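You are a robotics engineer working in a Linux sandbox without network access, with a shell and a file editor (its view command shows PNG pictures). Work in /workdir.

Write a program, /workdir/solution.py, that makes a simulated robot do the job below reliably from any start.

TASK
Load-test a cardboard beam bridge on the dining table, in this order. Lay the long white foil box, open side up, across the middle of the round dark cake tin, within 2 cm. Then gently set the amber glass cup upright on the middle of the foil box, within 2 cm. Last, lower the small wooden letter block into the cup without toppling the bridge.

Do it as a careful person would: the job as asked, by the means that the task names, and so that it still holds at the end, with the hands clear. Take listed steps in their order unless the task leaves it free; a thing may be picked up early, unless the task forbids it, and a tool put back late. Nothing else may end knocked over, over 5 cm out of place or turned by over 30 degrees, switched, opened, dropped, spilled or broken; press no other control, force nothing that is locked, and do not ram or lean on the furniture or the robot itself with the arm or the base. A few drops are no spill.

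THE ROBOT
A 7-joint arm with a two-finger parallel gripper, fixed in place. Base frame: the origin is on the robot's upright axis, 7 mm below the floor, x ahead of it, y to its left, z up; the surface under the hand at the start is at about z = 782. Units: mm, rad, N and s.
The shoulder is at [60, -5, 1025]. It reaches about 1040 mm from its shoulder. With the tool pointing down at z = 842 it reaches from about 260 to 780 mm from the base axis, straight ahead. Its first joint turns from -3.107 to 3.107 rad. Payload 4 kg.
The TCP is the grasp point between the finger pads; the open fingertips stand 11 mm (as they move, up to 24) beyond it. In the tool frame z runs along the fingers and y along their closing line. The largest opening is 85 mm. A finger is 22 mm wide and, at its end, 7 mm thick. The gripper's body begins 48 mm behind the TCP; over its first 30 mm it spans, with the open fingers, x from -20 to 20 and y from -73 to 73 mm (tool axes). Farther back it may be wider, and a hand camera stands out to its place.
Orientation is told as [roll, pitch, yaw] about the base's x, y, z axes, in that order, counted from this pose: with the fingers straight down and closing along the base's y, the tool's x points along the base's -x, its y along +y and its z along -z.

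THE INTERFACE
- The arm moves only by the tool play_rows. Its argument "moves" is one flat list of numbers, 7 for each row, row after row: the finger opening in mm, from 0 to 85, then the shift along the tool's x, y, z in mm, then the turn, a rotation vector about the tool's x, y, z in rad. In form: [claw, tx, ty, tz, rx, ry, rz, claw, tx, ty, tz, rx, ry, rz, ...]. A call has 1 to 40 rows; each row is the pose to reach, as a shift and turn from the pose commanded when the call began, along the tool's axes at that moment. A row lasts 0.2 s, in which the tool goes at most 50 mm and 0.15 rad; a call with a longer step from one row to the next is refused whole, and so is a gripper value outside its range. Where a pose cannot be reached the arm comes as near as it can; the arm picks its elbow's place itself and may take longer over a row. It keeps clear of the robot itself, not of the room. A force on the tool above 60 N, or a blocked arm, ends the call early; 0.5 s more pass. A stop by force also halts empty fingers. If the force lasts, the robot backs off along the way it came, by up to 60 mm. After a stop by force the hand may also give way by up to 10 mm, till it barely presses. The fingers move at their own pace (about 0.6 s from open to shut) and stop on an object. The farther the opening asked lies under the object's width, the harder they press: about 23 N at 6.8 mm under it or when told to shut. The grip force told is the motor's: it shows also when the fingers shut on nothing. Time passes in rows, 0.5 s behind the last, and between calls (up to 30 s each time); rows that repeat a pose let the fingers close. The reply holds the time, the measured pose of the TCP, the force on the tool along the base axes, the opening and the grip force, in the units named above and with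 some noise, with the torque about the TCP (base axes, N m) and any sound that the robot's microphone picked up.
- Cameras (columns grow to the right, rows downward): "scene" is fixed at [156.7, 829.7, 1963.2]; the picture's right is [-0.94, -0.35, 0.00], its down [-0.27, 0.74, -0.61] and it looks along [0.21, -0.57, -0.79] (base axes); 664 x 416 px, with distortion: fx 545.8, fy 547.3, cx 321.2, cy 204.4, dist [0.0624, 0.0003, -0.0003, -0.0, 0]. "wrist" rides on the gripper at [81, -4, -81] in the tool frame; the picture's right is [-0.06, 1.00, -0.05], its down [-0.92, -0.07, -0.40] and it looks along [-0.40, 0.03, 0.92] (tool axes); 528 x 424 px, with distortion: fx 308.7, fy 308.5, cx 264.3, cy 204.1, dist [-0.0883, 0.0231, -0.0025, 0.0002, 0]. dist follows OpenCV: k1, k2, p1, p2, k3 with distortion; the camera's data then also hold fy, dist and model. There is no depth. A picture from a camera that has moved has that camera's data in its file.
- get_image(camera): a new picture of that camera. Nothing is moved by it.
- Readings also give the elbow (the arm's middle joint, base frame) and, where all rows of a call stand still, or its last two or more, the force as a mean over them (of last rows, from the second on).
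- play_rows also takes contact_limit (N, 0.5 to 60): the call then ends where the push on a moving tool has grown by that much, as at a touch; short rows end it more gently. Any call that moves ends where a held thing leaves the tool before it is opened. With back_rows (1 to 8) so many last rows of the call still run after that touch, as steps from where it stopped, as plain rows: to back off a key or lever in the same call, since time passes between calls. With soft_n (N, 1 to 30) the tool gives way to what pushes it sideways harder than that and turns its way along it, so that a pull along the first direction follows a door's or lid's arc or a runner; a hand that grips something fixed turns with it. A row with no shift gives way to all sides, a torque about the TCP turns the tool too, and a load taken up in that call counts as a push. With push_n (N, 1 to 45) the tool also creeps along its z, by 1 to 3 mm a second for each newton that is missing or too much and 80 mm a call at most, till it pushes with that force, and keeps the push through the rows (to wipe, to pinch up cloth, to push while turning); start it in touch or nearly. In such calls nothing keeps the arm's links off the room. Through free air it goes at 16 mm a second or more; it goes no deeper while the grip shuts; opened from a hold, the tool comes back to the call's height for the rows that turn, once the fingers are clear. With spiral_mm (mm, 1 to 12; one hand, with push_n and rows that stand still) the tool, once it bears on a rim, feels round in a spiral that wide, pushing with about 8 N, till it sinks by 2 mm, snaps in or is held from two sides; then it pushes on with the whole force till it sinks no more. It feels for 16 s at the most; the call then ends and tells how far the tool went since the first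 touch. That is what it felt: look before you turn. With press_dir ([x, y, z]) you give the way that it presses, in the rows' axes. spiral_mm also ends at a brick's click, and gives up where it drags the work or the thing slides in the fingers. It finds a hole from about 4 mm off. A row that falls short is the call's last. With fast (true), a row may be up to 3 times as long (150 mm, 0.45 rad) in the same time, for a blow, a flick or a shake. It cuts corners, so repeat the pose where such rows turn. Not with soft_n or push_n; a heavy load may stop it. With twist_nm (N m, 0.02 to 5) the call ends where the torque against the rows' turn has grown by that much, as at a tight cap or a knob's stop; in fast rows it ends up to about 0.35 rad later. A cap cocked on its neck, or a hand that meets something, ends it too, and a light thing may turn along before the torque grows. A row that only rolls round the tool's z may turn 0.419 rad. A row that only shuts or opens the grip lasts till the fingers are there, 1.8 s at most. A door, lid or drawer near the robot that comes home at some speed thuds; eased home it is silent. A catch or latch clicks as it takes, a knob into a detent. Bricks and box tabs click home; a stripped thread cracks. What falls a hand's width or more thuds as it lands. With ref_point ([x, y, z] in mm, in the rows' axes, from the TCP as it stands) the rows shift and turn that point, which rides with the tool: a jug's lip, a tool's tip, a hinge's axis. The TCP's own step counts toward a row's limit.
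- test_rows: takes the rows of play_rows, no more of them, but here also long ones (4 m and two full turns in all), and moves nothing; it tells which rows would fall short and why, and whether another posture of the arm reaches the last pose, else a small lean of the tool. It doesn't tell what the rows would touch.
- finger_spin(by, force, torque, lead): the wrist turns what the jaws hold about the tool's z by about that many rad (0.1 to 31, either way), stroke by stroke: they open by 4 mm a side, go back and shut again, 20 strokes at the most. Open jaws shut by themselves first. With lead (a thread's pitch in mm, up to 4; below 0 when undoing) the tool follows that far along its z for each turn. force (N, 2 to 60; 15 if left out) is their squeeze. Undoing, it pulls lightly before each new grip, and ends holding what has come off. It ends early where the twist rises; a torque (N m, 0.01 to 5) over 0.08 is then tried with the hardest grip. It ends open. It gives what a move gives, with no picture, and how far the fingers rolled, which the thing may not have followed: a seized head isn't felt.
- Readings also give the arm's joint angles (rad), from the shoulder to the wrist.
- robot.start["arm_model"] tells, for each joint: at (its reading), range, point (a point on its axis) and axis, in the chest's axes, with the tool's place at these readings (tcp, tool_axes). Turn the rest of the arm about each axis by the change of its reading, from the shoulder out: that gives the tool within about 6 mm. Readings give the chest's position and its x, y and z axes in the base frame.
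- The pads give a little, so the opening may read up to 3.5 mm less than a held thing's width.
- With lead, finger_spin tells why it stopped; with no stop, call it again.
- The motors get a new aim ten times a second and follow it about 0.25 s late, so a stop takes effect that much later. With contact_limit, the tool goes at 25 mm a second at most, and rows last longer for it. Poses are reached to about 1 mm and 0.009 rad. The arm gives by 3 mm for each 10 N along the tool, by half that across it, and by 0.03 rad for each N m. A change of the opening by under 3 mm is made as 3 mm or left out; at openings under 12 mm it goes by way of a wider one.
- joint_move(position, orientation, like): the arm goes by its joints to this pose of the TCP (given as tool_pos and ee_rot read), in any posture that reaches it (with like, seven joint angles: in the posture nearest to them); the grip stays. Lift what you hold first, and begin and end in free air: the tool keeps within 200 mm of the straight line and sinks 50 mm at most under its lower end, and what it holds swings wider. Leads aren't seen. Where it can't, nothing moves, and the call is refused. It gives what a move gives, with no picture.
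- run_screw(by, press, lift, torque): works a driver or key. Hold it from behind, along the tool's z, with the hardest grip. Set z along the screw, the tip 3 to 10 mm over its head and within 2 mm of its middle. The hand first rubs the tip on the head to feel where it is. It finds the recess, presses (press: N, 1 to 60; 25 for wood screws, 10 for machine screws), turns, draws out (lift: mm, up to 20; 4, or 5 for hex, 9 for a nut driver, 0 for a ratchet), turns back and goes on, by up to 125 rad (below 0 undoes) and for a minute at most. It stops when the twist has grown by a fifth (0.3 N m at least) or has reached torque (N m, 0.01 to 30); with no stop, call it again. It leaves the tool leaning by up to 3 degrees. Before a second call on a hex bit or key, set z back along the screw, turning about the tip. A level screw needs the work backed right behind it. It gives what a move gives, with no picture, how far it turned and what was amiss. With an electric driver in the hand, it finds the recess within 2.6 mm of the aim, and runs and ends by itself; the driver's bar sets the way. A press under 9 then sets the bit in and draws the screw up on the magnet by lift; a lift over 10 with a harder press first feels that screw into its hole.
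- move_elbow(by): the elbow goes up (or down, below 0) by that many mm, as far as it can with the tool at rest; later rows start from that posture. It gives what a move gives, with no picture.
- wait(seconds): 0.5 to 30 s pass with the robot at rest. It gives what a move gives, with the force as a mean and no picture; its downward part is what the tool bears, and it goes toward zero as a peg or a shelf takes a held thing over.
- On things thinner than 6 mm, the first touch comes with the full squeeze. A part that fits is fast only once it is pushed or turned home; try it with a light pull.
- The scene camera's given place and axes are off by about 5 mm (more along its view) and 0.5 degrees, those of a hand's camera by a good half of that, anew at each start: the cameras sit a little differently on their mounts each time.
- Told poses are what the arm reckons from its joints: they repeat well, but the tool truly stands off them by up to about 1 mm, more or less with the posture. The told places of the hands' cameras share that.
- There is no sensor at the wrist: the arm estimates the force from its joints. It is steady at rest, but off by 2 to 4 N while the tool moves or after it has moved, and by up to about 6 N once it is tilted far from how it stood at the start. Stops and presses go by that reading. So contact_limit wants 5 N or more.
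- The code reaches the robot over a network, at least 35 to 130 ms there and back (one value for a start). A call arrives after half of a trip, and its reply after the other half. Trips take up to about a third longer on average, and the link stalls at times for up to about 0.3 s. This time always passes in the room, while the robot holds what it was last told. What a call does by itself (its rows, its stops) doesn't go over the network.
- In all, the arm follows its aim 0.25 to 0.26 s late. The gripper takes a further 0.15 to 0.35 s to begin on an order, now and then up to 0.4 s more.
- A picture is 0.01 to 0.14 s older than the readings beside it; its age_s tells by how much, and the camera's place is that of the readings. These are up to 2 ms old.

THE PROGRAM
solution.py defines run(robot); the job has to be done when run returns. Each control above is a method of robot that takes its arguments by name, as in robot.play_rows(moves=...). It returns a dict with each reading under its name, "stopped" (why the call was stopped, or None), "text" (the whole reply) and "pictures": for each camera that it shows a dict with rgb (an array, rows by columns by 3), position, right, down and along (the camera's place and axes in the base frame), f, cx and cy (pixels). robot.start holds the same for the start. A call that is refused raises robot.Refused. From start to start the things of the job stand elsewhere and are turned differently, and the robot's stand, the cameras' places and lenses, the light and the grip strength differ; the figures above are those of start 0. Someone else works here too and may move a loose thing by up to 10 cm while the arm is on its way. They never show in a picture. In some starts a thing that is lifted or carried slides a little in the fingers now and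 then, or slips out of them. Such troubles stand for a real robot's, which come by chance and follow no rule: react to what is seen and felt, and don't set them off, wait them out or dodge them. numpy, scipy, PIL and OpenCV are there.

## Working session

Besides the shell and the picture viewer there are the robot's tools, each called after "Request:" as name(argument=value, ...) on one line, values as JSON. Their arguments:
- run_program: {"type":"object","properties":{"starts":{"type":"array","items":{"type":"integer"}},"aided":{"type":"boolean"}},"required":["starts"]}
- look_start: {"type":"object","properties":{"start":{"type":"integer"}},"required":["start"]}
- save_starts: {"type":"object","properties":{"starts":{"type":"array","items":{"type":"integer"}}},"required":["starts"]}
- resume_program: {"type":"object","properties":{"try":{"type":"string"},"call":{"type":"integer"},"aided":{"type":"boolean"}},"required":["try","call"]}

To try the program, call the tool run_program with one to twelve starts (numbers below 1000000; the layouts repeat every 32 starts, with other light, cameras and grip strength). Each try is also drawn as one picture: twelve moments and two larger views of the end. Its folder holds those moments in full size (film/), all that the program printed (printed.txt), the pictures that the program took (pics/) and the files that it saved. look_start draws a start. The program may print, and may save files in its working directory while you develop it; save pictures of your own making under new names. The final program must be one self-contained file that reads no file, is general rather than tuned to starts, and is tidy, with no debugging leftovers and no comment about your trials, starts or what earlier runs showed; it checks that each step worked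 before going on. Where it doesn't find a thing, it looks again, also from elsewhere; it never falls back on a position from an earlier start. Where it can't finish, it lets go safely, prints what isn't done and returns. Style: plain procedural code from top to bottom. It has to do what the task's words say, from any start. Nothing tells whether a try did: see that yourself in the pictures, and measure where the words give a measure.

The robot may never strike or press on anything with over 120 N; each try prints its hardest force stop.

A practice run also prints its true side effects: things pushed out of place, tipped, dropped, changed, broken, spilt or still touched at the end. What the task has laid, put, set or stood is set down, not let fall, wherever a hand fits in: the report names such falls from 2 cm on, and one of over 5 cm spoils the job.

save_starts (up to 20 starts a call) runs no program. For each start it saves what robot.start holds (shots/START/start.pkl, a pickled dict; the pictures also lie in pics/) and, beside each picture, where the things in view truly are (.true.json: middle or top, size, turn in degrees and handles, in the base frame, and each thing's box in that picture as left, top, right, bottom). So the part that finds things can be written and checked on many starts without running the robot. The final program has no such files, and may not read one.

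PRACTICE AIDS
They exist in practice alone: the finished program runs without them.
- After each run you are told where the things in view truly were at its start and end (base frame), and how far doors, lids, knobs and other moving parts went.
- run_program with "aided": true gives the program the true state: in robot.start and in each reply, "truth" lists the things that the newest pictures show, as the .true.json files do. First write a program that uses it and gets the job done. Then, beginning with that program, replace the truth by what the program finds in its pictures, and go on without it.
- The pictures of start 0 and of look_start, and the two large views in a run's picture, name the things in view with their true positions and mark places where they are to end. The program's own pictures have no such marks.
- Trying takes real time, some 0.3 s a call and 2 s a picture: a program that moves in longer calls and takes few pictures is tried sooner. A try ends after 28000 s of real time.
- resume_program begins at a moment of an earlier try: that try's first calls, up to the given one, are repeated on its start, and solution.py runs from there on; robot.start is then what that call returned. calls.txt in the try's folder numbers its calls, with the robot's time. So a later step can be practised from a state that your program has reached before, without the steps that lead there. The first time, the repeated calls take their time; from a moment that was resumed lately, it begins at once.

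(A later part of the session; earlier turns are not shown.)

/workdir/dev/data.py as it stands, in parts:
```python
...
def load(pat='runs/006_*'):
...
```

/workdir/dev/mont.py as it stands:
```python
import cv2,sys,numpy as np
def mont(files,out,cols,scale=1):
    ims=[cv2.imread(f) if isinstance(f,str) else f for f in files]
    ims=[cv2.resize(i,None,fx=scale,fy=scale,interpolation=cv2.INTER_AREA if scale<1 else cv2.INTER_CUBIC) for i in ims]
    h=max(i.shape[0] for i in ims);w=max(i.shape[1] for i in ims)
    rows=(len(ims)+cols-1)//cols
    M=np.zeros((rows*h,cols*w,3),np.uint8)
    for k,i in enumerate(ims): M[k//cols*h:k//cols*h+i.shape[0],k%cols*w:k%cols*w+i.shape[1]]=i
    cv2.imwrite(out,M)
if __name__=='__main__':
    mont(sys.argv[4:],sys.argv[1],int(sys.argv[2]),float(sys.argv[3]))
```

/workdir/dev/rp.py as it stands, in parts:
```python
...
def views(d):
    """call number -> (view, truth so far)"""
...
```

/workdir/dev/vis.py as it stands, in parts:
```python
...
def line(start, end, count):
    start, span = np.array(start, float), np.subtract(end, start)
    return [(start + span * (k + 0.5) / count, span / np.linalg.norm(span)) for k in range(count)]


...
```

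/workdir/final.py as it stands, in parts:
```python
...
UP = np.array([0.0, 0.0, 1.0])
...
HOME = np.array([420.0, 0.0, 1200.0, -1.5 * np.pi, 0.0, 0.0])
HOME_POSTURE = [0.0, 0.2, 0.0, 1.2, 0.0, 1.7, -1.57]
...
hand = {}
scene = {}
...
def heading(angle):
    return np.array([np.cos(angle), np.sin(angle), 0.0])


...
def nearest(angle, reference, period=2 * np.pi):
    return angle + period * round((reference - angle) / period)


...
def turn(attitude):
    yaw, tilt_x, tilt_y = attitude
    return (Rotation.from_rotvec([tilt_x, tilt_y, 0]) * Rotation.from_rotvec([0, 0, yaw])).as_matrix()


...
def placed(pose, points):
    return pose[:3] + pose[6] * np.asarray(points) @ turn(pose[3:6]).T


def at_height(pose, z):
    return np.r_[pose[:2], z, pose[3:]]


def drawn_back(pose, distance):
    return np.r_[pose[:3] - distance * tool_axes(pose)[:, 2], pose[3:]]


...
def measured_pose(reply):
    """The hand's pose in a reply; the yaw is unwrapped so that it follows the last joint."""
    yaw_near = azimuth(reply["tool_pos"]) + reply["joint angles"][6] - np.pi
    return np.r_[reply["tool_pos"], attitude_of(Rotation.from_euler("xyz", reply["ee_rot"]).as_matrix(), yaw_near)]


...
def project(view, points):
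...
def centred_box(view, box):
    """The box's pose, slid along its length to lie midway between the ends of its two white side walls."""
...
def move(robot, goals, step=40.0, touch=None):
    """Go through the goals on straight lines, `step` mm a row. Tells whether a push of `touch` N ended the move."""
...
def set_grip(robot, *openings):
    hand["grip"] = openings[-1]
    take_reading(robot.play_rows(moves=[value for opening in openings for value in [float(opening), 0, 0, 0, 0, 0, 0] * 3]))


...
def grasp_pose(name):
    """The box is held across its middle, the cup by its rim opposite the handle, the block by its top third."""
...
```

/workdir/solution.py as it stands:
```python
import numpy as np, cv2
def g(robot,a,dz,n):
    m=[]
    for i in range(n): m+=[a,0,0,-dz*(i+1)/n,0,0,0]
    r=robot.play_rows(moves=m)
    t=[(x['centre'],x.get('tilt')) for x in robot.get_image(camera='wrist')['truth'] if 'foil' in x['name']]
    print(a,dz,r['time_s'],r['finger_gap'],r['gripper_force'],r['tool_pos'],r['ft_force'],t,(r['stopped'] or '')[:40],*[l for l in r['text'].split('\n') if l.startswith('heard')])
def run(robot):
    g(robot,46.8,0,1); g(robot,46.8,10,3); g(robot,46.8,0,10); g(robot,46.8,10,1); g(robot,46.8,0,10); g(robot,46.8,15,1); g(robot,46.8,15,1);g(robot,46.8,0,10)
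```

Request:
resume_program(try="runs/015_start14", call=24, aided=true)

```text
start 14: the program ran to its end; ended at 76 s after 16 calls; force stops 0; side effects: the hand isn't clear of foil box; picture: runs/016_start14/film.png
truly, at the start (base frame, mm): kitchen foil box middle [544.0, 74.0, 801.0], turned -101.0 degrees; cake tin middle [527.0, 439.0, 809.0], turned 180.0 degrees; ribbed glass cup middle [687.0, -17.0, 818.0], turned -102.0 degrees; letter block middle [660.0, 184.0, 795.0], turned 120.0 degrees; wooden place mat middle [620.0, 90.0, 775.0], turned -84.0 degrees
truly, at the end (base frame, mm): kitchen foil box middle [545.0, 73.0, 801.0], turned -101.0 degrees; cake tin middle [527.0, 439.0, 809.0], turned 180.0 degrees; ribbed glass cup middle [687.0, -17.0, 818.0], turned -102.0 degrees; letter block middle [660.0, 184.0, 795.0], turned 120.0 degrees; wooden place mat middle [620.0, 90.0, 774.0], turned -84.0 degrees; preserve jar middle [562.0, -241.0, 832.0], turned -33.0 degrees; table runner middle [912.0, 157.0, 769.0], its own corners [[697.0, 567.0, 712.0], [777.0, -286.0, 726.0], [1124.0, -249.0, 718.0], [1045.0, 600.0, 720.0]], 91% lying open; patterned vase middle [948.0, 145.0, 893.0], turned -64.0 degrees; near chair middle [560.0, 122.0, 420.0], turned 96.0 degrees
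truly, parts that move: right table leaf slides from 0 (shut) to 250 (open) mm: 0 at the start, 0 to 0 on the way, 0 at the end
46.8 0 64.3 47.7 6.9 [544.4, 72.1, 806.5] [1.0, 1.5, 0.3] [([545.0, 74.0, 801.0], 0)] 
46.8 10 65.6 47.4 6.8 [543.9, 71.7, 814.8] [0.6, 0.8, -7.3] [([544.0, 73.0, 801.0], 0)] 
46.8 0 68.2 47.7 6.6 [543.8, 71.8, 815.1] [0.4, 0.7, -6.8] [([544.0, 73.0, 801.0], 0)] 
46.8 10 69.1 47.4 6.5 [544.3, 71.9, 824.4] [0.9, -1.3, -7.7] [([545.0, 73.0, 806.0], 1)] 
46.8 0 71.7 46.7 0.0 [544.5, 72.2, 827.0] [0.1, 0.0, -1.8] [([545.0, 73.0, 801.0], 0)] 
46.8 15 72.6 46.4 0.1 [543.9, 71.9, 842.3] [1.3, 0.3, -1.3] [([545.0, 73.0, 801.0], 0)] 
46.8 15 73.6 46.4 0.2 [544.2, 71.6, 857.2] [2.3, 0.6, -1.8] [([545.0, 73.0, 801.0], 0)] 
46.8 0 76.2 46.4 0.0 [544.2, 71.6, 857.0] [2.3, 0.7, -1.7] [([545.0, 73.0, 801.0], 0)]
```

```bash
cd /workdir && python - <<'E'
import glob,pickle
for d in sorted(glob.glob('runs/00[78]_*')+glob.glob('runs/01[05]_*')):
    L=pickle.load(open(d+'/log.pkl','rb'))
    b=[];c=[]
    for i,(n,k,r) in enumerate(L):
        if n=='play_rows' and any(k['moves'][-6:]) and r['gripper_force']>2 and not r['stopped']:
            a=k['moves'][-7]
            if a>40: b.append(r['ft_force'][2])
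            if a<5: c.append(r['ft_force'][2])
    print(d[5:],b[:4],c[:3],end=' | ')
E
```

```text
007_start12 [-2.2, -1.0] [-1.5, -0.9] | 007_start13 [-1.2, -1.0] [0.6, 1.3] | 007_start14 [-6.0, -6.5] [-2.9, -2.4, -2.2] | 007_start27 [] [] | 008_start14 [-7.8, -5.3] [-3.8, -2.9] | 008_start15 [-2.6, -3.3] [-2.2, -1.5] | 008_start16 [-3.4, -2.3] [-0.9, -2.0, -3.7] | 008_start17 [-3.0, -2.2] [-1.1, -1.0] | 008_start18 [-0.9, -1.0] [-3.7, -5.1] | 008_start19 [-2.6, -1.9] [-1.9, -2.3] | 008_start20 [-1.8, -1.0] [-3.0, -3.5] | 008_start21 [-1.6, -0.6] [-0.2, 0.6] | 008_start22 [-1.0, -3.2] [-2.2, -2.0] | 008_start23 [-2.4, -2.6] [-2.3, -3.1] | 008_start24 [-5.1, -5.9] [-6.0, -5.6] | 008_start27 [-6.3, -6.5] [-2.6, -2.8] | 010_start25 [-2.2, -0.9] [-0.5, -0.7] | 010_start28 [-2.4, -1.5] [-2.1, -5.1] | 010_start29 [] [] | 010_start31 [-1.1, -0.7] [-1.0, 0.0] | 010_start32 [] [] | 010_start33 [-0.3, 0.9] [-2.8, -2.8] | 010_start34 [] [] | 010_start35 [-2.9, -2.3] [-4.9, -5.0] | 010_start46 [-2.5, -2.6] [-2.3, -1.9] | 010_start50 [-4.2, -2.6] [-3.1, -2.8] | 010_start53 [-2.0, -1.5] [-1.7, -3.4] | 010_start54 [-4.8, -4.9] [-3.0, -2.7] | 015_start14 [] [] | 015_start16 [-2.7, -1.8] [-0.7, -2.5] | 015_start21 [-1.4, -0.1] [1.3, 2.0] | 015_start22 [-0.3, -2.7] [-2.9, -2.4] | 015_start23 [-3.3, -2.1] [-4.9, -2.8] | 015_start27 [-7.6, -6.4] [-3.4, -3.3] | 015_start29 [-2.3, -1.7, 3.8] [0.3, 0.7] | 015_start32 [-4.7, -4.9] [-1.1, -0.9] | 015_start33 [-2.2, -2.0] [-2.3, -2.9] | 015_start34 [-3.1, -2.6] [-3.3, -3.0] | 015_start53 [-2.2, -1.7] [-2.9, -2.5] | 015_start54 [-5.6, -6.1] [-3.8, -4.3] | 
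```

```bash
cd /workdir && cat final.py > solution.py && cat > dev/griptest.py <<'E'

T=[0]
def take_reading(reply): hand.update(reply=reply, pose=measured_pose(reply)); T.append(reply['time_s'])
def st():
    r=hand['reply']; return f"{r['finger_gap']},{r['gripper_force']}({T[-1]-T[-2]:.1f}s)"+('POP' if r['stopped'] else '')+('CRACK' if 'crack' in r['text'] else '')
def rows(robot,*a):
    hand['grip']=a[-1]; take_reading(robot.play_rows(moves=[v for x in a for v in [x,0,0,0,0,0,0]]))
def run(robot):
    hand.update(holds=None, grip=85, mount_error=np.zeros(3)); take_reading(robot.start)
    start=hand['pose']
    b=[x for x in robot.start['truth'] if 'foil' in x['name']][0]
    set_grip(robot,0); out=[f"Fmax {hand['reply']['gripper_force']}"]; hand['grip']=85
    move(robot, [at_height(start, HOME[2]), np.r_[HOME[:3], start[3], 0, 0]])
    take_reading(robot.joint_move(position=HOME[:3].tolist(), orientation=[0, 0, nearest(HOME[3], 0)], like=HOME_POSTURE))
    scene['box']=np.r_[np.array(b['centre'])-24*UP,np.radians(b['yaw']),0,0,1]
    g=grasp_pose('box')
    move(robot,[at_height(g,1100),drawn_back(g,60)]); move(robot,[g],step=10)
    for a in (44.3,44.3,44.3):
        rows(robot,53,53); rows(robot,a); s=f"{a}: "+st()
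        try:
            move(robot,[drawn_back(g,15)],step=5); s+=' up '+st(); move(robot,[g],step=8); s+=' down '+st()
        except Setback: s+='LEFT '+st()
        out.append(s)
    print(' | '.join(out))
    rows(robot,85); move(robot,[drawn_back(g,60)])
E
cat dev/griptest.py >> solution.py
```

```text
(no output)
```

Request:
run_program(starts=[14,21,27,32,34,53,16], aided=true)

```text
start 14: the program ran to its end; ended at 40 s after 19 calls; force stops 0; side effects: none; picture: runs/017_start14/film.png
truly, at the start (base frame, mm): kitchen foil box middle [544.0, 74.0, 801.0], turned -101.0 degrees; cake tin middle [527.0, 439.0, 809.0], turned 180.0 degrees; ribbed glass cup middle [687.0, -17.0, 818.0], turned -102.0 degrees; letter block middle [660.0, 184.0, 795.0], turned 120.0 degrees; wooden place mat middle [620.0, 90.0, 775.0], turned -84.0 degrees
truly, at the end (base frame, mm): kitchen foil box middle [544.0, 74.0, 801.0], turned -101.0 degrees; cake tin middle [527.0, 439.0, 809.0], turned 180.0 degrees; ribbed glass cup middle [687.0, -17.0, 818.0], turned -102.0 degrees; letter block middle [660.0, 184.0, 795.0], turned 120.0 degrees; wooden place mat middle [620.0, 90.0, 774.0], turned -84.0 degrees; preserve jar middle [562.0, -241.0, 832.0], turned -33.0 degrees; table runner middle [912.0, 157.0, 769.0], its own corners [[697.0, 567.0, 712.0], [777.0, -286.0, 726.0], [1124.0, -249.0, 718.0], [1045.0, 600.0, 720.0]], 91% lying open; patterned vase middle [948.0, 145.0, 893.0], turned -64.0 degrees; near chair middle [560.0, 122.0, 420.0], turned 96.0 degrees
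truly, parts that move: right table leaf slides from 0 (shut) to 250 (open) mm: 0 at the start, 0 to 0 on the way, 0 at the end
Fmax 69.4 | 44.3: 46.7,27.9(1.2s) up 46.7,26.9(1.3s) down 46.7,27.0(1.0s) | 44.3: 46.1,28.8(1.1s) up 46.1,28.1(1.4s) down 46.1,28.1(1.0s) | 44.3: 46.4,25.5(1.3s) up 46.4,25.4(1.2s) down 46.4,25.5(1.0s)

start 21: the program ran to its end; ended at 42 s after 19 calls; force stops 0; side effects: none; picture: runs/017_start21/film.png
truly, at the start (base frame, mm): kitchen foil box middle [471.0, 69.0, 795.0], turned -97.0 degrees; cake tin middle [511.0, 423.0, 803.0], turned -175.0 degrees; ribbed glass cup middle [622.0, -18.0, 812.0], turned -103.0 degrees; letter block middle [598.0, 180.0, 788.0], turned -52.0 degrees
truly, at the end (base frame, mm): kitchen foil box middle [470.0, 69.0, 795.0], turned -97.0 degrees; cake tin middle [511.0, 423.0, 803.0], turned -175.0 degrees; ribbed glass cup middle [622.0, -18.0, 812.0], turned -103.0 degrees; letter block middle [598.0, 180.0, 788.0], turned -52.0 degrees; wooden place mat middle [552.0, 88.0, 768.0], turned -85.0 degrees; gas cylinder middle [553.0, -245.0, 933.0], turned 4.0 degrees; table runner middle [845.0, 150.0, 763.0], its own corners [[636.0, 567.0, 707.0], [704.0, -296.0, 721.0], [1051.0, -264.0, 712.0], [984.0, 597.0, 715.0]], 93% lying open; patterned vase middle [881.0, 138.0, 882.0], turned -65.0 degrees; right table leaf middle [827.0, -118.0, 727.0], slid to 0.0 (shut 0.0, open 250.0); near chair middle [492.0, 120.0, 414.0], turned 95.0 degrees
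truly, parts that move: right table leaf slides from 0 (shut) to 250 (open) mm: 0 at the start, 0 to 0 on the way, 0 at the end
Fmax 71.4 | 44.3: 46.8,24.7(1.2s) up 46.8,25.5(1.3s) down 46.8,24.8(1.0s) | 44.3: 46.8,25.0(1.1s) up 46.8,24.6(1.2s) down 46.8,24.5(0.9s) | 44.3: 46.8,25.2(1.4s) up 46.8,25.4(1.3s) down 46.8,24.9(1.0s)

start 27: the program ran to its end; ended at 34 s after 19 calls; force stops 0; side effects: none; picture: runs/017_start27/film.png
truly, at the start (base frame, mm): kitchen foil box middle [538.0, -31.0, 795.0], turned 5.0 degrees; cake tin middle [630.0, 328.0, 804.0], turned 94.0 degrees; ribbed glass cup middle [669.0, -146.0, 812.0], turned -113.0 degrees; letter block middle [677.0, 49.0, 789.0], turned -171.0 degrees; gas cylinder middle [546.0, -362.0, 934.0], turned -48.0 degrees; wooden place mat middle [619.0, -35.0, 769.0], turned -95.0 degrees
truly, at the end (base frame, mm): kitchen foil box middle [540.0, -31.0, 795.0], turned 5.0 degrees; cake tin middle [630.0, 328.0, 804.0], turned 94.0 degrees; ribbed glass cup middle [669.0, -146.0, 812.0], turned -113.0 degrees; letter block middle [677.0, 49.0, 789.0], turned -171.0 degrees; wooden place mat middle [619.0, -35.0, 769.0], turned -95.0 degrees; gas cylinder middle [546.0, -362.0, 934.0], turned -48.0 degrees; table runner middle [919.0, -25.0, 763.0], its own corners [[786.0, 416.0, 706.0], [701.0, -431.0, 720.0], [1048.0, -462.0, 712.0], [1134.0, 381.0, 714.0]], 91% lying open; patterned vase middle [952.0, -44.0, 888.0], turned -75.0 degrees; near chair middle [566.0, 8.0, 415.0], turned 85.0 degrees
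truly, parts that move: right table leaf slides from 0 (shut) to 250 (open) mm: 0 at the start, 0 to 0 on the way, 0 at the end
Fmax 75.0 | 44.3: 46.8,39.0(1.3s) up 46.8,38.9(1.4s) down 46.8,38.4(1.1s) | 44.3: 46.8,39.3(1.5s) up 46.8,38.4(1.2s) down 46.8,38.9(1.1s) | 44.3: 46.8,37.0(1.2s) up 46.8,36.7(1.3s) down 46.8,36.5(1.0s)

start 32: the program ran to its end; ended at 31 s after 19 calls; force stops 0; side effects: none; picture: runs/017_start32/film.png
truly, at the start (base frame, mm): kitchen foil box middle [477.0, -51.0, 811.0], turned -106.0 degrees; cake tin middle [548.0, 326.0, 819.0], turned 20.0 degrees; ribbed glass cup middle [605.0, -151.0, 828.0], turned -110.0 degrees; letter block middle [602.0, 49.0, 805.0], turned 159.0 degrees; wooden place mat middle [546.0, -40.0, 785.0], turned -92.0 degrees; preserve jar middle [453.0, -362.0, 842.0], turned -161.0 degrees
truly, at the end (base frame, mm): kitchen foil box middle [478.0, -51.0, 811.0], turned -105.0 degrees; cake tin middle [548.0, 326.0, 819.0], turned 20.0 degrees; ribbed glass cup middle [605.0, -151.0, 828.0], turned -110.0 degrees; letter block middle [601.0, 49.0, 805.0], turned 159.0 degrees; wooden place mat middle [546.0, -40.0, 785.0], turned -92.0 degrees; table runner middle [845.0, -15.0, 779.0], its own corners [[690.0, 421.0, 722.0], [648.0, -435.0, 737.0], [997.0, -448.0, 728.0], [1039.0, 405.0, 730.0]], 91% lying open; patterned vase middle [879.0, -32.0, 903.0], turned -72.0 degrees; near chair middle [491.0, 0.0, 431.0], turned 88.0 degrees
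truly, parts that move: right table leaf slides from 0 (shut) to 250 (open) mm: 0 at the start, 0 to 0 on the way, 0 at the end
Fmax 62.5 | 44.3: 46.8,18.9(1.2s) up 46.8,19.3(1.2s) down 46.8,19.2(1.0s) | 44.3: 47.2,18.0(1.2s) up 46.8,17.4(1.3s) down 47.2,17.0(1.0s) | 44.3: 47.2,16.8(1.2s) up 47.2,17.1(1.4s) down 47.2,16.6(1.0s)

start 34: the program ran to its end; ended at 38 s after 19 calls; force stops 0; side effects: none; picture: runs/017_start34/film.png
truly, at the start (base frame, mm): kitchen foil box middle [492.0, 62.0, 797.0], turned -93.0 degrees; cake tin middle [535.0, 429.0, 806.0], turned 19.0 degrees; ribbed glass cup middle [637.0, -23.0, 814.0], turned -105.0 degrees; letter block middle [615.0, 164.0, 791.0], turned 161.0 degrees; gas cylinder middle [499.0, -239.0, 936.0], turned -86.0 degrees
truly, at the end (base frame, mm): kitchen foil box middle [491.0, 63.0, 797.0], turned -93.0 degrees; cake tin middle [535.0, 429.0, 806.0], turned 19.0 degrees; ribbed glass cup middle [637.0, -23.0, 814.0], turned -105.0 degrees; letter block middle [615.0, 164.0, 791.0], turned 161.0 degrees; wooden place mat middle [578.0, 86.0, 771.0], turned -87.0 degrees; gas cylinder middle [499.0, -239.0, 936.0], turned -86.0 degrees; table runner middle [874.0, 138.0, 765.0], its own corners [[679.0, 558.0, 709.0], [716.0, -298.0, 723.0], [1064.0, -279.0, 714.0], [1028.0, 574.0, 717.0]], 92% lying open; patterned vase middle [909.0, 124.0, 884.0], turned -67.0 degrees; near chair middle [520.0, 120.0, 417.0], turned 93.0 degrees
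truly, parts that move: right table leaf slides from 0 (shut) to 250 (open) mm: 0 at the start, 0 to 0 on the way, 0 at the end
Fmax 61.5 | 44.3: 46.1,23.3(1.3s) up 46.1,23.7(1.2s) down 46.1,23.8(1.1s) | 44.3: 46.1,17.7(2.1s) up 46.1,16.7(1.2s) down 46.1,17.7(1.0s) | 44.3: 46.1,19.9(1.0s) up 46.1,19.6(1.3s) down 46.1,19.5(1.0s)

start 53: the program ran to its end; ended at 31 s after 19 calls; force stops 0; side effects: none; picture: runs/017_start53/film.png
truly, at the start (base frame, mm): kitchen foil box middle [471.0, 69.0, 795.0], turned -97.0 degrees; cake tin middle [511.0, 423.0, 803.0], turned -175.0 degrees; ribbed glass cup middle [622.0, -18.0, 812.0], turned -103.0 degrees; letter block middle [598.0, 180.0, 788.0], turned -52.0 degrees; gas cylinder middle [553.0, -245.0, 933.0], turned 4.0 degrees
truly, at the end (base frame, mm): kitchen foil box middle [472.0, 69.0, 795.0], turned -97.0 degrees; cake tin middle [511.0, 423.0, 803.0], turned -175.0 degrees; ribbed glass cup middle [622.0, -18.0, 812.0], turned -103.0 degrees; letter block middle [598.0, 180.0, 788.0], turned -52.0 degrees; wooden place mat middle [552.0, 88.0, 768.0], turned -85.0 degrees; gas cylinder middle [553.0, -245.0, 933.0], turned 4.0 degrees; table runner middle [845.0, 150.0, 762.0], its own corners [[636.0, 563.0, 706.0], [704.0, -291.0, 720.0], [1051.0, -259.0, 711.0], [984.0, 591.0, 714.0]], 91% lying open; patterned vase middle [881.0, 138.0, 882.0], turned -65.0 degrees; right table leaf middle [827.0, -118.0, 727.0], slid to 0.0 (shut 0.0, open 250.0); near chair middle [492.0, 120.0, 414.0], turned 95.0 degrees
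truly, parts that move: right table leaf slides from 0 (shut) to 250 (open) mm: 0 at the start, 0 to 0 on the way, 0 at the end
Fmax 42.9 | 44.3: 47.2,26.0(1.2s) up 47.2,25.4(1.2s) down 47.2,25.7(0.9s) | 44.3: 47.2,25.0(1.4s) up 47.2,25.4(1.2s) down 47.2,25.4(0.9s) | 44.3: 47.2,26.1(1.4s) up 47.2,25.3(1.4s) down 47.2,25.6(1.0s)

start 16: the program ran to its end; ended at 38 s after 19 calls; force stops 0; side effects: none; picture: runs/017_start16/film.png
truly, at the start (base frame, mm): kitchen foil box middle [503.0, -24.0, 810.0], turned -84.0 degrees; cake tin middle [550.0, 351.0, 819.0], turned -112.0 degrees; ribbed glass cup middle [637.0, -121.0, 827.0], turned -109.0 degrees; letter block middle [611.0, 83.0, 804.0], turned 71.0 degrees
truly, at the end (base frame, mm): kitchen foil box middle [502.0, -24.0, 810.0], turned -84.0 degrees; cake tin middle [550.0, 351.0, 819.0], turned -112.0 degrees; ribbed glass cup middle [637.0, -121.0, 827.0], turned -109.0 degrees; letter block middle [611.0, 83.0, 804.0], turned 71.0 degrees; wooden place mat middle [576.0, -11.0, 784.0], turned -91.0 degrees; essence bottle middle [500.0, -349.0, 827.0], turned 167.0 degrees; table runner middle [875.0, 20.0, 778.0], its own corners [[711.0, 452.0, 722.0], [686.0, -403.0, 736.0], [1035.0, -409.0, 727.0], [1060.0, 443.0, 730.0]], 91% lying open; patterned vase middle [909.0, 4.0, 903.0], turned -71.0 degrees; near chair middle [520.0, 28.0, 430.0], turned 89.0 degrees
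truly, parts that move: right table leaf slides from 0 (shut) to 250 (open) mm: 0 at the start, 0 to 0 on the way, 0 at the end
Fmax 58.1 | 44.3: 46.9,20.4(1.1s) up 46.9,19.9(1.2s) down 46.9,20.0(0.9s) | 44.3: 46.9,19.7(1.1s) up 46.9,19.9(1.2s) down 46.9,20.3(0.9s) | 44.3: 46.9,20.6(0.9s) up 46.9,19.5(1.2s) down 46.9,20.2(0.9s)
```

```bash
cd /workdir && sed -i 's/for a in (44.3,44.3,44.3)/for a in (44.2,44.2,44.7,45.1,43.6,43.6,44.2)/; s/ s+=. up .+st();//; s/s+=. down .+st()/s+=" >%s"%hand["reply"]["gripper_force"]/' dev/griptest.py && cat final.py dev/griptest.py > solution.py && tail -12 solution.py
```

```text
    take_reading(robot.joint_move(position=HOME[:3].tolist(), orientation=[0, 0, nearest(HOME[3], 0)], like=HOME_POSTURE))
    scene['box']=np.r_[np.array(b['centre'])-24*UP,np.radians(b['yaw']),0,0,1]
    g=grasp_pose('box')
    move(robot,[at_height(g,1100),drawn_back(g,60)]); move(robot,[g],step=10)
    for a in (44.2,44.2,44.7,45.1,43.6,43.6,44.2):
        rows(robot,53,53); rows(robot,a); s=f"{a}: "+st()
        try:
            move(robot,[drawn_back(g,15)],step=5); move(robot,[g],step=8); s+=" >%s"%hand["reply"]["gripper_force"]
        except Setback: s+='LEFT '+st()
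        out.append(s)
    print(' | '.join(out))
    rows(robot,85); move(robot,[drawn_back(g,60)])
```

Request:
run_program(starts=[29,33,34,20,13,22,23], aided=true)

```text
start 29: the program ran to its end; ended at 50 s after 35 calls; force stops 0; side effects: none; picture: runs/018_start29/film.png
truly, at the start (base frame, mm): kitchen foil box middle [505.0, -100.0, 805.0], turned -107.0 degrees; cake tin middle [622.0, 202.0, 813.0], turned -113.0 degrees; ribbed glass cup middle [631.0, -219.0, 822.0], turned -114.0 degrees; letter block middle [625.0, -22.0, 798.0], turned -55.0 degrees; soy sauce bottle middle [456.0, -405.0, 870.0], turned -73.0 degrees; wooden place mat middle [586.0, -99.0, 778.0], turned -96.0 degrees
truly, at the end (base frame, mm): kitchen foil box middle [505.0, -100.0, 805.0], turned -107.0 degrees; cake tin middle [622.0, 202.0, 813.0], turned -113.0 degrees; ribbed glass cup middle [631.0, -219.0, 822.0], turned -114.0 degrees; letter block middle [625.0, -22.0, 798.0], turned -55.0 degrees; wooden place mat middle [586.0, -99.0, 778.0], turned -96.0 degrees; soy sauce bottle middle [456.0, -405.0, 870.0], turned -73.0 degrees; table runner middle [886.0, -94.0, 773.0], its own corners [[761.0, 351.0, 716.0], [661.0, -500.0, 730.0], [1008.0, -536.0, 721.0], [1108.0, 311.0, 724.0]], 91% lying open; patterned vase middle [918.0, -114.0, 891.0], turned -76.0 degrees; near chair middle [533.0, -56.0, 424.0], turned 84.0 degrees
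truly, parts that move: right table leaf slides from 0 (shut) to 250 (open) mm: 0 at the start, 0 to 0 on the way, 0 at the end
Fmax 66.2 | 44.2: 46.8,19.3(1.2s) >19.4 | 44.2: 46.1,19.7(1.2s) >19.3 | 44.7: 46.4,12.3(1.2s) >12.5 | 45.1: 46.4,10.0(1.0s) >10.0 | 43.6: 46.1,21.2(1.0s) >21.0 | 43.6: 46.1,18.7(1.2s) >18.3 | 44.2: 46.1,20.6(1.0s) >20.6

start 33: the program ran to its end; ended at 49 s after 35 calls; force stops 0; side effects: none; picture: runs/018_start33/film.png
truly, at the start (base frame, mm): kitchen foil box middle [525.0, -13.0, 807.0], turned -97.0 degrees; cake tin middle [607.0, 377.0, 816.0], turned -179.0 degrees; ribbed glass cup middle [664.0, -105.0, 824.0], turned -107.0 degrees; letter block middle [636.0, 101.0, 801.0], turned 38.0 degrees; preserve jar middle [577.0, -308.0, 844.0], turned -116.0 degrees; wooden place mat middle [603.0, 15.0, 781.0], turned -89.0 degrees
truly, at the end (base frame, mm): kitchen foil box middle [526.0, -12.0, 807.0], turned -97.0 degrees; cake tin middle [607.0, 377.0, 816.0], turned -179.0 degrees; ribbed glass cup middle [664.0, -105.0, 824.0], turned -107.0 degrees; letter block middle [637.0, 101.0, 801.0], turned 38.0 degrees; wooden place mat middle [603.0, 15.0, 781.0], turned -89.0 degrees; preserve jar middle [577.0, -308.0, 844.0], turned -116.0 degrees; table runner middle [900.0, 55.0, 776.0], its own corners [[723.0, 489.0, 721.0], [725.0, -380.0, 735.0], [1074.0, -375.0, 726.0], [1072.0, 492.0, 729.0]], 93% lying open; patterned vase middle [935.0, 40.0, 892.0], turned -70.0 degrees; near chair middle [546.0, 52.0, 427.0], turned 91.0 degrees
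truly, parts that move: right table leaf slides from 0 (shut) to 250 (open) mm: 0 at the start, 0 to 0 on the way, 0 at the end
Fmax 55.6 | 44.2: 47.3,19.0(1.0s) >18.2 | 44.2: 47.3,21.3(1.2s) >20.7 | 44.7: 47.3,16.3(1.2s) >16.7 | 45.1: 47.3,16.0(1.1s) >15.4 | 43.6: 47.3,20.9(1.2s) >21.3 | 43.6: 47.3,22.0(1.2s) >22.7 | 44.2: 47.3,20.9(1.2s) >21.3

start 34: the program ran to its end; ended at 57 s after 35 calls; force stops 0; side effects: none; picture: runs/018_start34/film.png
truly, at the start (base frame, mm): kitchen foil box middle [492.0, 62.0, 797.0], turned -93.0 degrees; cake tin middle [535.0, 429.0, 806.0], turned 19.0 degrees; ribbed glass cup middle [637.0, -23.0, 814.0], turned -105.0 degrees; letter block middle [615.0, 164.0, 791.0], turned 161.0 degrees; gas cylinder middle [499.0, -239.0, 936.0], turned -86.0 degrees
truly, at the end (base frame, mm): kitchen foil box middle [491.0, 62.0, 797.0], turned -93.0 degrees; cake tin middle [535.0, 429.0, 806.0], turned 19.0 degrees; ribbed glass cup middle [637.0, -23.0, 814.0], turned -105.0 degrees; letter block middle [615.0, 164.0, 791.0], turned 161.0 degrees; wooden place mat middle [578.0, 86.0, 771.0], turned -87.0 degrees; gas cylinder middle [499.0, -239.0, 936.0], turned -86.0 degrees; table runner middle [874.0, 138.0, 765.0], its own corners [[679.0, 558.0, 709.0], [716.0, -298.0, 723.0], [1064.0, -279.0, 714.0], [1028.0, 574.0, 717.0]], 92% lying open; patterned vase middle [909.0, 124.0, 884.0], turned -67.0 degrees; near chair middle [520.0, 120.0, 417.0], turned 93.0 degrees
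truly, parts that move: right table leaf slides from 0 (shut) to 250 (open) mm: 0 at the start, 0 to 0 on the way, 0 at the end
Fmax 61.5 | 44.2: 46.1,23.3(1.3s) >23.8 | 44.2: 46.1,24.2(1.6s) >24.7 | 44.7: 46.4,12.5(1.2s) >12.3 | 45.1: 46.4,9.6(1.0s) >9.7 | 43.6: 46.1,23.6(1.2s) >23.6 | 43.6: 45.4,25.1(1.0s) >24.7 | 44.2: 45.4,12.7(1.1s) >12.2

start 20: the program ran to its end; ended at 55 s after 34 calls; force stops 0; side effects: none; picture: runs/018_start20/film.png
truly, at the start (base frame, mm): kitchen foil box middle [469.0, 9.0, 802.0], turned -105.0 degrees; cake tin middle [535.0, 372.0, 811.0], turned -13.0 degrees; ribbed glass cup middle [608.0, -111.0, 819.0], turned -111.0 degrees; letter block middle [611.0, 87.0, 796.0], turned -151.0 degrees
truly, at the end (base frame, mm): kitchen foil box middle [470.0, 11.0, 802.0], turned -105.0 degrees; cake tin middle [535.0, 372.0, 811.0], turned -13.0 degrees; ribbed glass cup middle [608.0, -111.0, 819.0], turned -111.0 degrees; letter block middle [612.0, 87.0, 796.0], turned -152.0 degrees; wooden place mat middle [561.0, 15.0, 776.0], turned -93.0 degrees; preserve jar middle [457.0, -305.0, 838.0], turned 33.0 degrees; table runner middle [860.0, 38.0, 770.0], its own corners [[707.0, 475.0, 714.0], [661.0, -381.0, 728.0], [1009.0, -395.0, 719.0], [1056.0, 457.0, 722.0]], 92% lying open; patterned vase middle [893.0, 21.0, 892.0], turned -73.0 degrees; near chair middle [506.0, 55.0, 422.0], turned 87.0 degrees
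truly, parts that move: right table leaf slides from 0 (shut) to 250 (open) mm: 0 at the start, 0 to 0 on the way, 0 at the end
Fmax 60.8 | 44.2: 47.1,17.0(1.1s) >17.6 | 44.2: 47.1,15.4(1.1s) >20.1 | 44.7: 47.1,16.2(1.2s) >16.4 | 45.1: 46.8,28.0(1.2s)LEFT 46.8,12.8(0.9s) | 43.6: 46.5,20.1(0.9s) >20.4 | 43.6: 46.5,15.6(1.2s) >21.7 | 44.2: 46.5,16.4(1.1s) >17.2

start 13: the program ran to its end; ended at 49 s after 35 calls; force stops 0; side effects: none; picture: runs/018_start13/film.png
truly, at the start (base frame, mm): kitchen foil box middle [552.0, 20.0, 798.0], turned -101.0 degrees; cake tin middle [589.0, 414.0, 806.0], turned 162.0 degrees; ribbed glass cup middle [686.0, -70.0, 815.0], turned -108.0 degrees; letter block middle [678.0, 132.0, 791.0], turned 47.0 degrees; wooden place mat middle [631.0, 43.0, 771.0], turned -90.0 degrees
truly, at the end (base frame, mm): kitchen foil box middle [552.0, 19.0, 798.0], turned -101.0 degrees; cake tin middle [589.0, 414.0, 806.0], turned 162.0 degrees; ribbed glass cup middle [686.0, -70.0, 815.0], turned -108.0 degrees; letter block middle [678.0, 132.0, 791.0], turned 47.0 degrees; wooden place mat middle [631.0, 43.0, 771.0], turned -90.0 degrees; table runner middle [929.0, 81.0, 766.0], its own corners [[754.0, 510.0, 709.0], [751.0, -347.0, 723.0], [1100.0, -344.0, 715.0], [1104.0, 510.0, 717.0]], 91% lying open; patterned vase middle [963.0, 66.0, 886.0], turned -70.0 degrees; near chair middle [574.0, 80.0, 417.0], turned 90.0 degrees
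truly, parts that move: right table leaf slides from 0 (shut) to 250 (open) mm: 0 at the start, 0 to 0 on the way, 0 at the end
Fmax 39.7 | 44.2: 46.8,18.6(1.2s) >18.6 | 44.2: 46.8,17.7(1.2s) >18.0 | 44.7: 47.2,14.3(1.0s) >13.6 | 45.1: 47.2,10.7(0.9s) >11.6 | 43.6: 46.8,18.5(1.2s) >18.8 | 43.6: 46.8,19.3(1.0s) >18.4 | 44.2: 46.8,18.1(1.2s) >18.1

start 22: the program ran to its end; ended at 61 s after 35 calls; force stops 0; side effects: none; picture: runs/018_start22/film.png
truly, at the start (base frame, mm): kitchen foil box middle [553.0, -47.0, 805.0], turned 73.0 degrees; cake tin middle [602.0, 345.0, 814.0], turned 17.0 degrees; ribbed glass cup middle [676.0, -149.0, 823.0], turned -112.0 degrees; letter block middle [668.0, 50.0, 799.0], turned 16.0 degrees
truly, at the end (base frame, mm): kitchen foil box middle [553.0, -47.0, 805.0], turned 73.0 degrees; cake tin middle [602.0, 345.0, 814.0], turned 17.0 degrees; ribbed glass cup middle [676.0, -149.0, 823.0], turned -112.0 degrees; letter block middle [668.0, 50.0, 799.0], turned 16.0 degrees; wooden place mat middle [627.0, -33.0, 779.0], turned -94.0 degrees; table runner middle [926.0, -14.0, 774.0], its own corners [[781.0, 424.0, 717.0], [721.0, -430.0, 731.0], [1069.0, -450.0, 722.0], [1129.0, 401.0, 725.0]], 91% lying open; patterned vase middle [960.0, -32.0, 890.0], turned -74.0 degrees; near chair middle [573.0, 8.0, 425.0], turned 86.0 degrees
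truly, parts that move: right table leaf slides from 0 (shut) to 250 (open) mm: 0 at the start, 0 to 0 on the way, 0 at the end
Fmax 64.6 | 44.2: 46.8,34.0(1.1s) >33.2 | 44.2: 46.8,32.9(1.2s) >32.4 | 44.7: 47.2,27.4(1.0s) >26.9 | 45.1: 47.2,21.7(1.2s) >22.3 | 43.6: 46.8,34.3(1.3s) >34.2 | 43.6: 46.8,34.7(1.2s) >34.3 | 44.2: 46.8,34.5(1.5s) >32.3

start 23: the program ran to its end; ended at 48 s after 35 calls; force stops 0; side effects: none; picture: runs/018_start23/film.png
truly, at the start (base frame, mm): kitchen foil box middle [476.0, 28.0, 812.0], turned -105.0 degrees; cake tin middle [511.0, 401.0, 821.0], turned -118.0 degrees; ribbed glass cup middle [612.0, -61.0, 829.0], turned -110.0 degrees; letter block middle [591.0, 134.0, 806.0], turned 73.0 degrees; preserve jar middle [458.0, -266.0, 848.0], turned -152.0 degrees; wooden place mat middle [556.0, 47.0, 786.0], turned -92.0 degrees
truly, at the end (base frame, mm): kitchen foil box middle [477.0, 28.0, 812.0], turned -105.0 degrees; cake tin middle [511.0, 401.0, 821.0], turned -118.0 degrees; ribbed glass cup middle [612.0, -61.0, 829.0], turned -110.0 degrees; letter block middle [591.0, 134.0, 806.0], turned 73.0 degrees; wooden place mat middle [556.0, 46.0, 786.0], turned -92.0 degrees; preserve jar middle [458.0, -266.0, 848.0], turned -152.0 degrees; table runner middle [855.0, 76.0, 780.0], its own corners [[693.0, 509.0, 724.0], [665.0, -347.0, 738.0], [1013.0, -354.0, 729.0], [1042.0, 498.0, 732.0]], 91% lying open; patterned vase middle [889.0, 59.0, 898.0], turned -72.0 degrees; right table leaf middle [807.0, -188.0, 745.0], slid to 0.0 (shut 0.0, open 250.0); near chair middle [501.0, 85.0, 432.0], turned 88.0 degrees
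truly, parts that move: right table leaf slides from 0 (shut) to 250 (open) mm: 0 at the start, 0 to 0 on the way, 0 at the end
Fmax 71.7 | 44.2: 47.1,26.4(1.1s) >25.8 | 44.2: 47.1,26.1(0.9s) >24.7 | 44.7: 47.1,19.9(1.0s) >19.7 | 45.1: 47.1,18.4(1.6s) >18.6 | 43.6: 46.8,33.0(1.1s) >32.3 | 43.6: 46.8,34.0(1.2s) >32.9 | 44.2: 46.8,25.4(1.0s) >25.6
```

```bash
cd /workdir && python - <<'E'
import glob,pickle,numpy as np
N=dict(box='kitchen foil box', tin='cake tin', cup='ribbed glass cup', block='letter block')
for d in sorted(glob.glob('runs/00[78]_*')+glob.glob('runs/01[05]_*')):
    L=pickle.load(open(d+'/log.pkl','rb'))
    p=None;T={};held=False
    for i,(n,k,r) in enumerate(L):
        if n=='play_rows' and any(k['moves'][-6:]) and 'left' in (r['stopped'] or ''):
            print(d[5:],i,'ask',round(k['moves'][-7],1),'moved',np.round(np.array(r['tool_pos'])-p['tool_pos']),'dt',round(r['time_s']-p['time_s'],1),r['finger_gap'],r['gripper_force'])
        if 'tool_pos' in r:
            p=r; held|=r['gripper_force']>2
        if n=='get_image':
            for x in r['truth']:
                if x['name'] in N.values():
                    c=np.array(x['centre'])
                    if x['name'] in T and np.linalg.norm(c-T[x['name']])>12 and abs(c[2]-T[x['name']][2])<10: print('   MOVED',d[5:],i,x['name'],T[x['name']],c-T[x['name']],'after hold' if held else '')
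                    T[x['name']]=c
            held=p['gripper_force']>2
E
```

```text
   MOVED 007_start14 42 ribbed glass cup [534. 455. 959.] [ 18. -62.   3.] after hold
   MOVED 007_start14 116 ribbed glass cup [536. 451. 960.] [ 11. -64.   2.] after hold
007_start27 20 ask 42.0 moved [ 91. 350.  93.] dt 6.9 51.2 0.1
008_start16 18 ask 42.0 moved [-0.  0. 48.] dt 1.3 40.9 0.1
008_start23 18 ask 42.0 moved [ 0.  0. 56.] dt 1.3 41.9 0.1
010_start31 23 ask 44.5 moved [ 0. -0. 78.] dt 1.6 45.2 0.1
010_start33 21 ask 45.9 moved [-0.  0. -0.] dt 0.4 49.7 0.0
   MOVED 010_start35 53 letter block [644. 125. 796.] [-50.   8.   0.] 
   MOVED 010_start35 57 letter block [594. 133. 796.] [-23.   4.   0.] 
   MOVED 010_start46 51 letter block [660. 184. 795.] [-59.   4.   0.] 
   MOVED 010_start46 55 letter block [601. 188. 795.] [-26.   2.   0.] 
010_start46 66 ask 28.0 moved [ 0.  0. 64.] dt 1.3 28.4 0.9
010_start54 28 ask 41.0 moved [ 1.  0. 71.] dt 1.5 41.2 0.0
   MOVED 015_start14 29 kitchen foil box [544.  74. 801.] [-1. 21.  0.] after hold
   MOVED 015_start14 194 kitchen foil box [548.  92. 801.] [-10. 200.  -3.] after hold
   MOVED 015_start22 53 letter block [668.  50. 799.] [  4. -77.   0.] 
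   MOVED 015_start22 57 letter block [672. -27. 799.] [  0. -14.   0.] 
   MOVED 015_start34 53 letter block [615. 164. 791.] [-52.  -8.   0.] 
   MOVED 015_start34 57 letter block [563. 156. 791.] [-22.  -3.   0.] 
015_start54 29 ask 45.2 moved [ 1. -0. 64.] dt 1.3 45.2 0.0
   MOVED 015_start54 80 letter block [668.  50. 799.] [-44. -17.   0.] 
   MOVED 015_start54 84 letter block [624.  33. 799.] [-16.  -7.   0.] 
```

```bash
cd /workdir && cat > dev/cuperr.py <<'E'
import glob,pickle,numpy as np,sys,re
for d in sorted(sum([glob.glob('/workdir/runs/'+a+'_*') for a in sys.argv[1:]],[])):
    L=pickle.load(open(d+'/log.pkl','rb'))
    T={};inh=None;p=None
    for i,(n,k,r) in enumerate(L):
        if 'tool_pos' in r:
            p=r
            if r['finger_gap']<8 and r['gripper_force']>5: rel=r
        if n=='get_image':
            for x in r['truth']: T[x['name']]=x
            if p['finger_gap']<8: inh=(T['ribbed glass cup'],p)
    if not inh: continue
    b,c,t=T['kitchen foil box'],T['ribbed glass cup'],T['cake tin']
    a=np.radians(c['yaw']); u=np.array([np.cos(a),np.sin(a)]); v=np.array([-u[1],u[0]])
    e=np.array(c['centre'][:2])-b['centre'][:2]; eb=np.array(b['centre'][:2])-t['centre'][:2]; eh=np.array(rel['tool_pos'][:2])-b['centre'][:2]
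    m=re.findall(r'cup (\d+) mm',open(d+'/printed.txt').read())
    print(d[14:],f"box {eb@u:4.0f} {eb@v:3.0f} | cup {e@u-9.1:5.1f} {e@v:5.1f} | hand {eh@u+68:5.1f} {eh@v:5.1f} tilt {inh[0]['tilt']} F {inh[1]['gripper_force']:.0f} own {m}")
E
python dev/cuperr.py 008 010 015
```

```text
008_start14 box    1   1 | cup   4.4   3.3 | hand   5.5 -16.4 tilt 1 F 85 own ['4']
008_start15 box    1   0 | cup   1.4   1.4 | hand   5.5 -17.1 tilt 0 F 55 own ['1']
008_start16 box   -1  -1 | cup   2.9  -1.4 | hand   4.5  -5.5 tilt 0 F 72 own ['3']
008_start17 box    3   4 | cup   1.5   2.3 | hand   5.7 -22.0 tilt 0 F 36 own ['2']
008_start18 box    1   1 | cup   9.3  -0.3 | hand  13.0 -20.7 tilt 0 F 64 own []
008_start19 box    1   0 | cup  -0.6   0.7 | hand   3.9 -20.4 tilt 0 F 29 own ['1']
008_start20 box    1   1 | cup  -0.7   1.9 | hand   1.5 -12.3 tilt 2 F 71 own ['1']
008_start21 box    2   2 | cup   0.1   3.5 | hand   5.5 -19.4 tilt 0 F 89 own []
008_start22 box    0   0 | cup   2.5  -0.6 | hand   5.3 -17.9 tilt 0 F 90 own []
008_start23 box    1  -0 | cup   2.2   1.2 | hand   4.9 -15.3 tilt 1 F 88 own ['2']
008_start24 box    0   1 | cup   3.0  -0.5 | hand   6.5 -19.0 tilt 0 F 26 own ['2']
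008_start27 box    2  -0 | cup   3.3   2.6 | hand   4.1 -14.5 tilt 0 F 92 own ['9']
010_start25 box   -3   1 | cup  -3.6   1.5 | hand  -2.5 -13.7 tilt 0 F 64 own ['2']
010_start28 box    2  -0 | cup   2.8   2.0 | hand   5.0 -14.0 tilt 0 F 36 own ['3']
010_start31 box    1  -0 | cup   1.5   1.9 | hand   4.7 -23.4 tilt 2 F 56 own ['3']
010_start33 box    1   2 | cup   2.0   2.4 | hand   4.9 -15.6 tilt 0 F 75 own ['6']
010_start35 box    1   1 | cup   3.7   0.1 | hand   5.4 -15.8 tilt 1 F 28 own ['0']
010_start46 box    4   1 | cup   0.2   3.2 | hand   2.6 -14.2 tilt 0 F 32 own ['3']
010_start50 box    0   1 | cup   0.1  -0.9 | hand   4.0 -21.7 tilt 0 F 76 own ['1']
010_start53 box    1   1 | cup   7.1   1.3 | hand  10.7 -19.5 tilt 1 F 58 own ['2']
010_start54 box    1   2 | cup   6.3   1.9 | hand   5.4 -13.3 tilt 2 F 16 own ['6']
015_start16 box    1   0 | cup   4.9   2.6 | hand   6.0 -12.2 tilt 2 F 68 own ['6']
015_start21 box    2   1 | cup  -0.7   3.1 | hand   3.2 -18.7 tilt 0 F 88 own ['1']
015_start22 box   -2  -1 | cup   0.3   0.0 | hand   3.7 -19.5 tilt 0 F 90 own ['2']
015_start23 box    1   1 | cup  -2.0   0.4 | hand   2.4 -20.7 tilt 2 F 90 own ['2']
015_start27 box    4  -1 | cup   1.7   0.9 | hand   5.2 -18.7 tilt 0 F 93 own ['2']
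015_start29 box    2   0 | cup  -0.2   1.2 | hand   2.3 -12.4 tilt 0 F 84 own ['0']
015_start32 box    0   0 | cup   0.9   0.7 | hand   3.6 -12.8 tilt 0 F 81 own ['2']
015_start33 box    2   1 | cup   3.1   3.8 | hand   5.0 -15.6 tilt 0 F 75 own ['7']
015_start34 box    2  -1 | cup  -4.7   2.6 | hand  -0.4 -15.6 tilt 1 F 81 own ['1']
015_start53 box    1   2 | cup  -3.4   1.3 | hand  -0.5 -18.0 tilt 0 F 58 own ['2']
015_start54 box   -0   1 | cup   7.6   3.5 | hand   6.4 -12.3 tilt 2 F 16 own ['8']
```

```bash
cd /workdir && cat dev/rp.py | head -40; cat > dev/t14.py <<'E'
import sys; sys.path[:0]=['/workdir','/workdir/dev']
import numpy as np, cv2, final as F, rp
rows=[]
for d in ['008_start18','010_start53','010_start25','015_start34','015_start53','015_start32']:
    V=rp.views('/workdir/runs/'+d)
    for c,(v,T) in V.items():
        if 'box' in T and 'cup' in T and T['box'][2]>T['cup'][2]+50 and v['hand'][2]>1080:
            box=T['box']
            g=np.stack(np.broadcast_arrays(np.arange(-200,200,1/3)[None,:],np.arange(-32,32,1/3)[:,None],47.0),-1)
            im=cv2.remap(v['rgb'],F.project(v,F.placed(box,g)),None,cv2.INTER_CUBIC).copy()
            for x in (-156,156): cv2.line(im,(int((x+200)*3),0),(int((x+200)*3),20),(255,0,0),1)
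            e=(F.centred_box(v,box)[:3]-box[:3])@F.heading(box[3])
            cv2.putText(im,f"{d} {e:.0f} eye {((v['eye']-box[:3])@F.turn(box[3:6])).round()}",(400,20),0,0.6,(255,255,0),2)
            rows.append(im); break
cv2.imwrite('/workdir/dev/out.png',np.vstack(rows)[...,::-1])
E
python dev/t14.py
```

```text
import sys,pickle,glob; sys.path[:0]=['/workdir/dev','/workdir']
import numpy as np,cv2, final as F
from final import *
from data import true_pose,N
from mont import mont
np.set_printoptions(precision=2,suppress=True,linewidth=200)
def views(d):
    """call number -> (view, truth so far)"""
    L=pickle.load(open(d+'/log.pkl','rb')); shots={}; T={}
    for i,(n,k,r) in enumerate(L):
        T=dict(T)
        for x in r.get('truth') or []: T[x['name']]=x
        if 'tool_pos' in r: last=r
        if n=='get_image' and 'wrist' in r['pictures']: shots[i]=(r['pictures']['wrist'],last,T)
    F.hand['mount_error']=np.zeros(3)
    F.hand['mount_error']=F.mount_error([F.make_view(*s[:2]) for s in list(shots.values())[:3]])
    return {i:(dict(F.make_view(*s[:2]),reply=s[1]),s[2]) for i,s in shots.items()}
def draw(v,items=(),txt=''):
    a=np.ascontiguousarray(v['rgb'][...,::-1])
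    for name,p,col in items:
        for u in project(v,placed(p,CUES[name][0]['points'])): cv2.circle(a,tuple(int(round(float(x))) for x in u),1,col,-1)
    cv2.putText(a,txt,(4,16),0,.55,(0,255,255),2)
    return aTraceback (most recent call last):
  File "/workdir/dev/t14.py", line 15, in <module>
    cv2.imwrite('/workdir/dev/out.png',np.vstack(rows)[...,::-1])
                                       ~~~~~~~~~^^^^^^
    return _nx.concatenate(arrs, 0, dtype=dtype, casting=casting)
           ~~~~~~~~~~~~~~~^^^^^^^^^^^^^^^^^^^^^^^^^^^^^^^^^^^^^^^
ValueError: need at least one array to concatenate
```

```bash
cd /workdir && grep -n -A12 "def true_pose" dev/data.py; sed -i "s/    for c,(v,T) in V.items():/    for c,(v,T0) in V.items():\n        T={k:rp.true_pose(T0,k) for k in ('box','cup') if rp.N[k] in T0}/" dev/t14.py; python dev/t14.py
```

```text
27:def true_pose(T,name):
28-    i=['box','tin','cup','block'].index(name); t=T.get(N[i])
29-    if t is None: return None
30-    if name=='cup':
31-        c,h=cup_true(T); return np.r_[c,h,0,0,1]
32-    return np.r_[t['centre'][:2],t['foot_top_z'][0],np.radians(t.get('yaw') or 0),0,0,1]
33-def cup_true(T):
34-    t=T[N[2]];h=np.radians(t['yaw'])
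35-    return np.array([t['centre'][0]-18.6*np.cos(h),t['centre'][1]-18.6*np.sin(h),t['centre'][2]-41.2]),h
36-def runs_of(F,pat='runs/006*'):
37-    D=[e for e in load(pat) if e['cam']=='wrist']
38-    for run in sorted({e['run'] for e in D}):
39-        es=[e for e in D if e['run']==run]Traceback (most recent call last):
  File "/workdir/dev/t14.py", line 7, in <module>
    T={k:rp.true_pose(T0,k) for k in ('box','cup') if rp.N[k] in T0}
                                                      ~~~~^^^
TypeError: tuple indices must be integers or slices, not str
```

```bash
cd /workdir && sed -i "s/ if rp.N\[k\] in T0}/}/" dev/t14.py; python dev/t14.py
```

```text
(no output)
```

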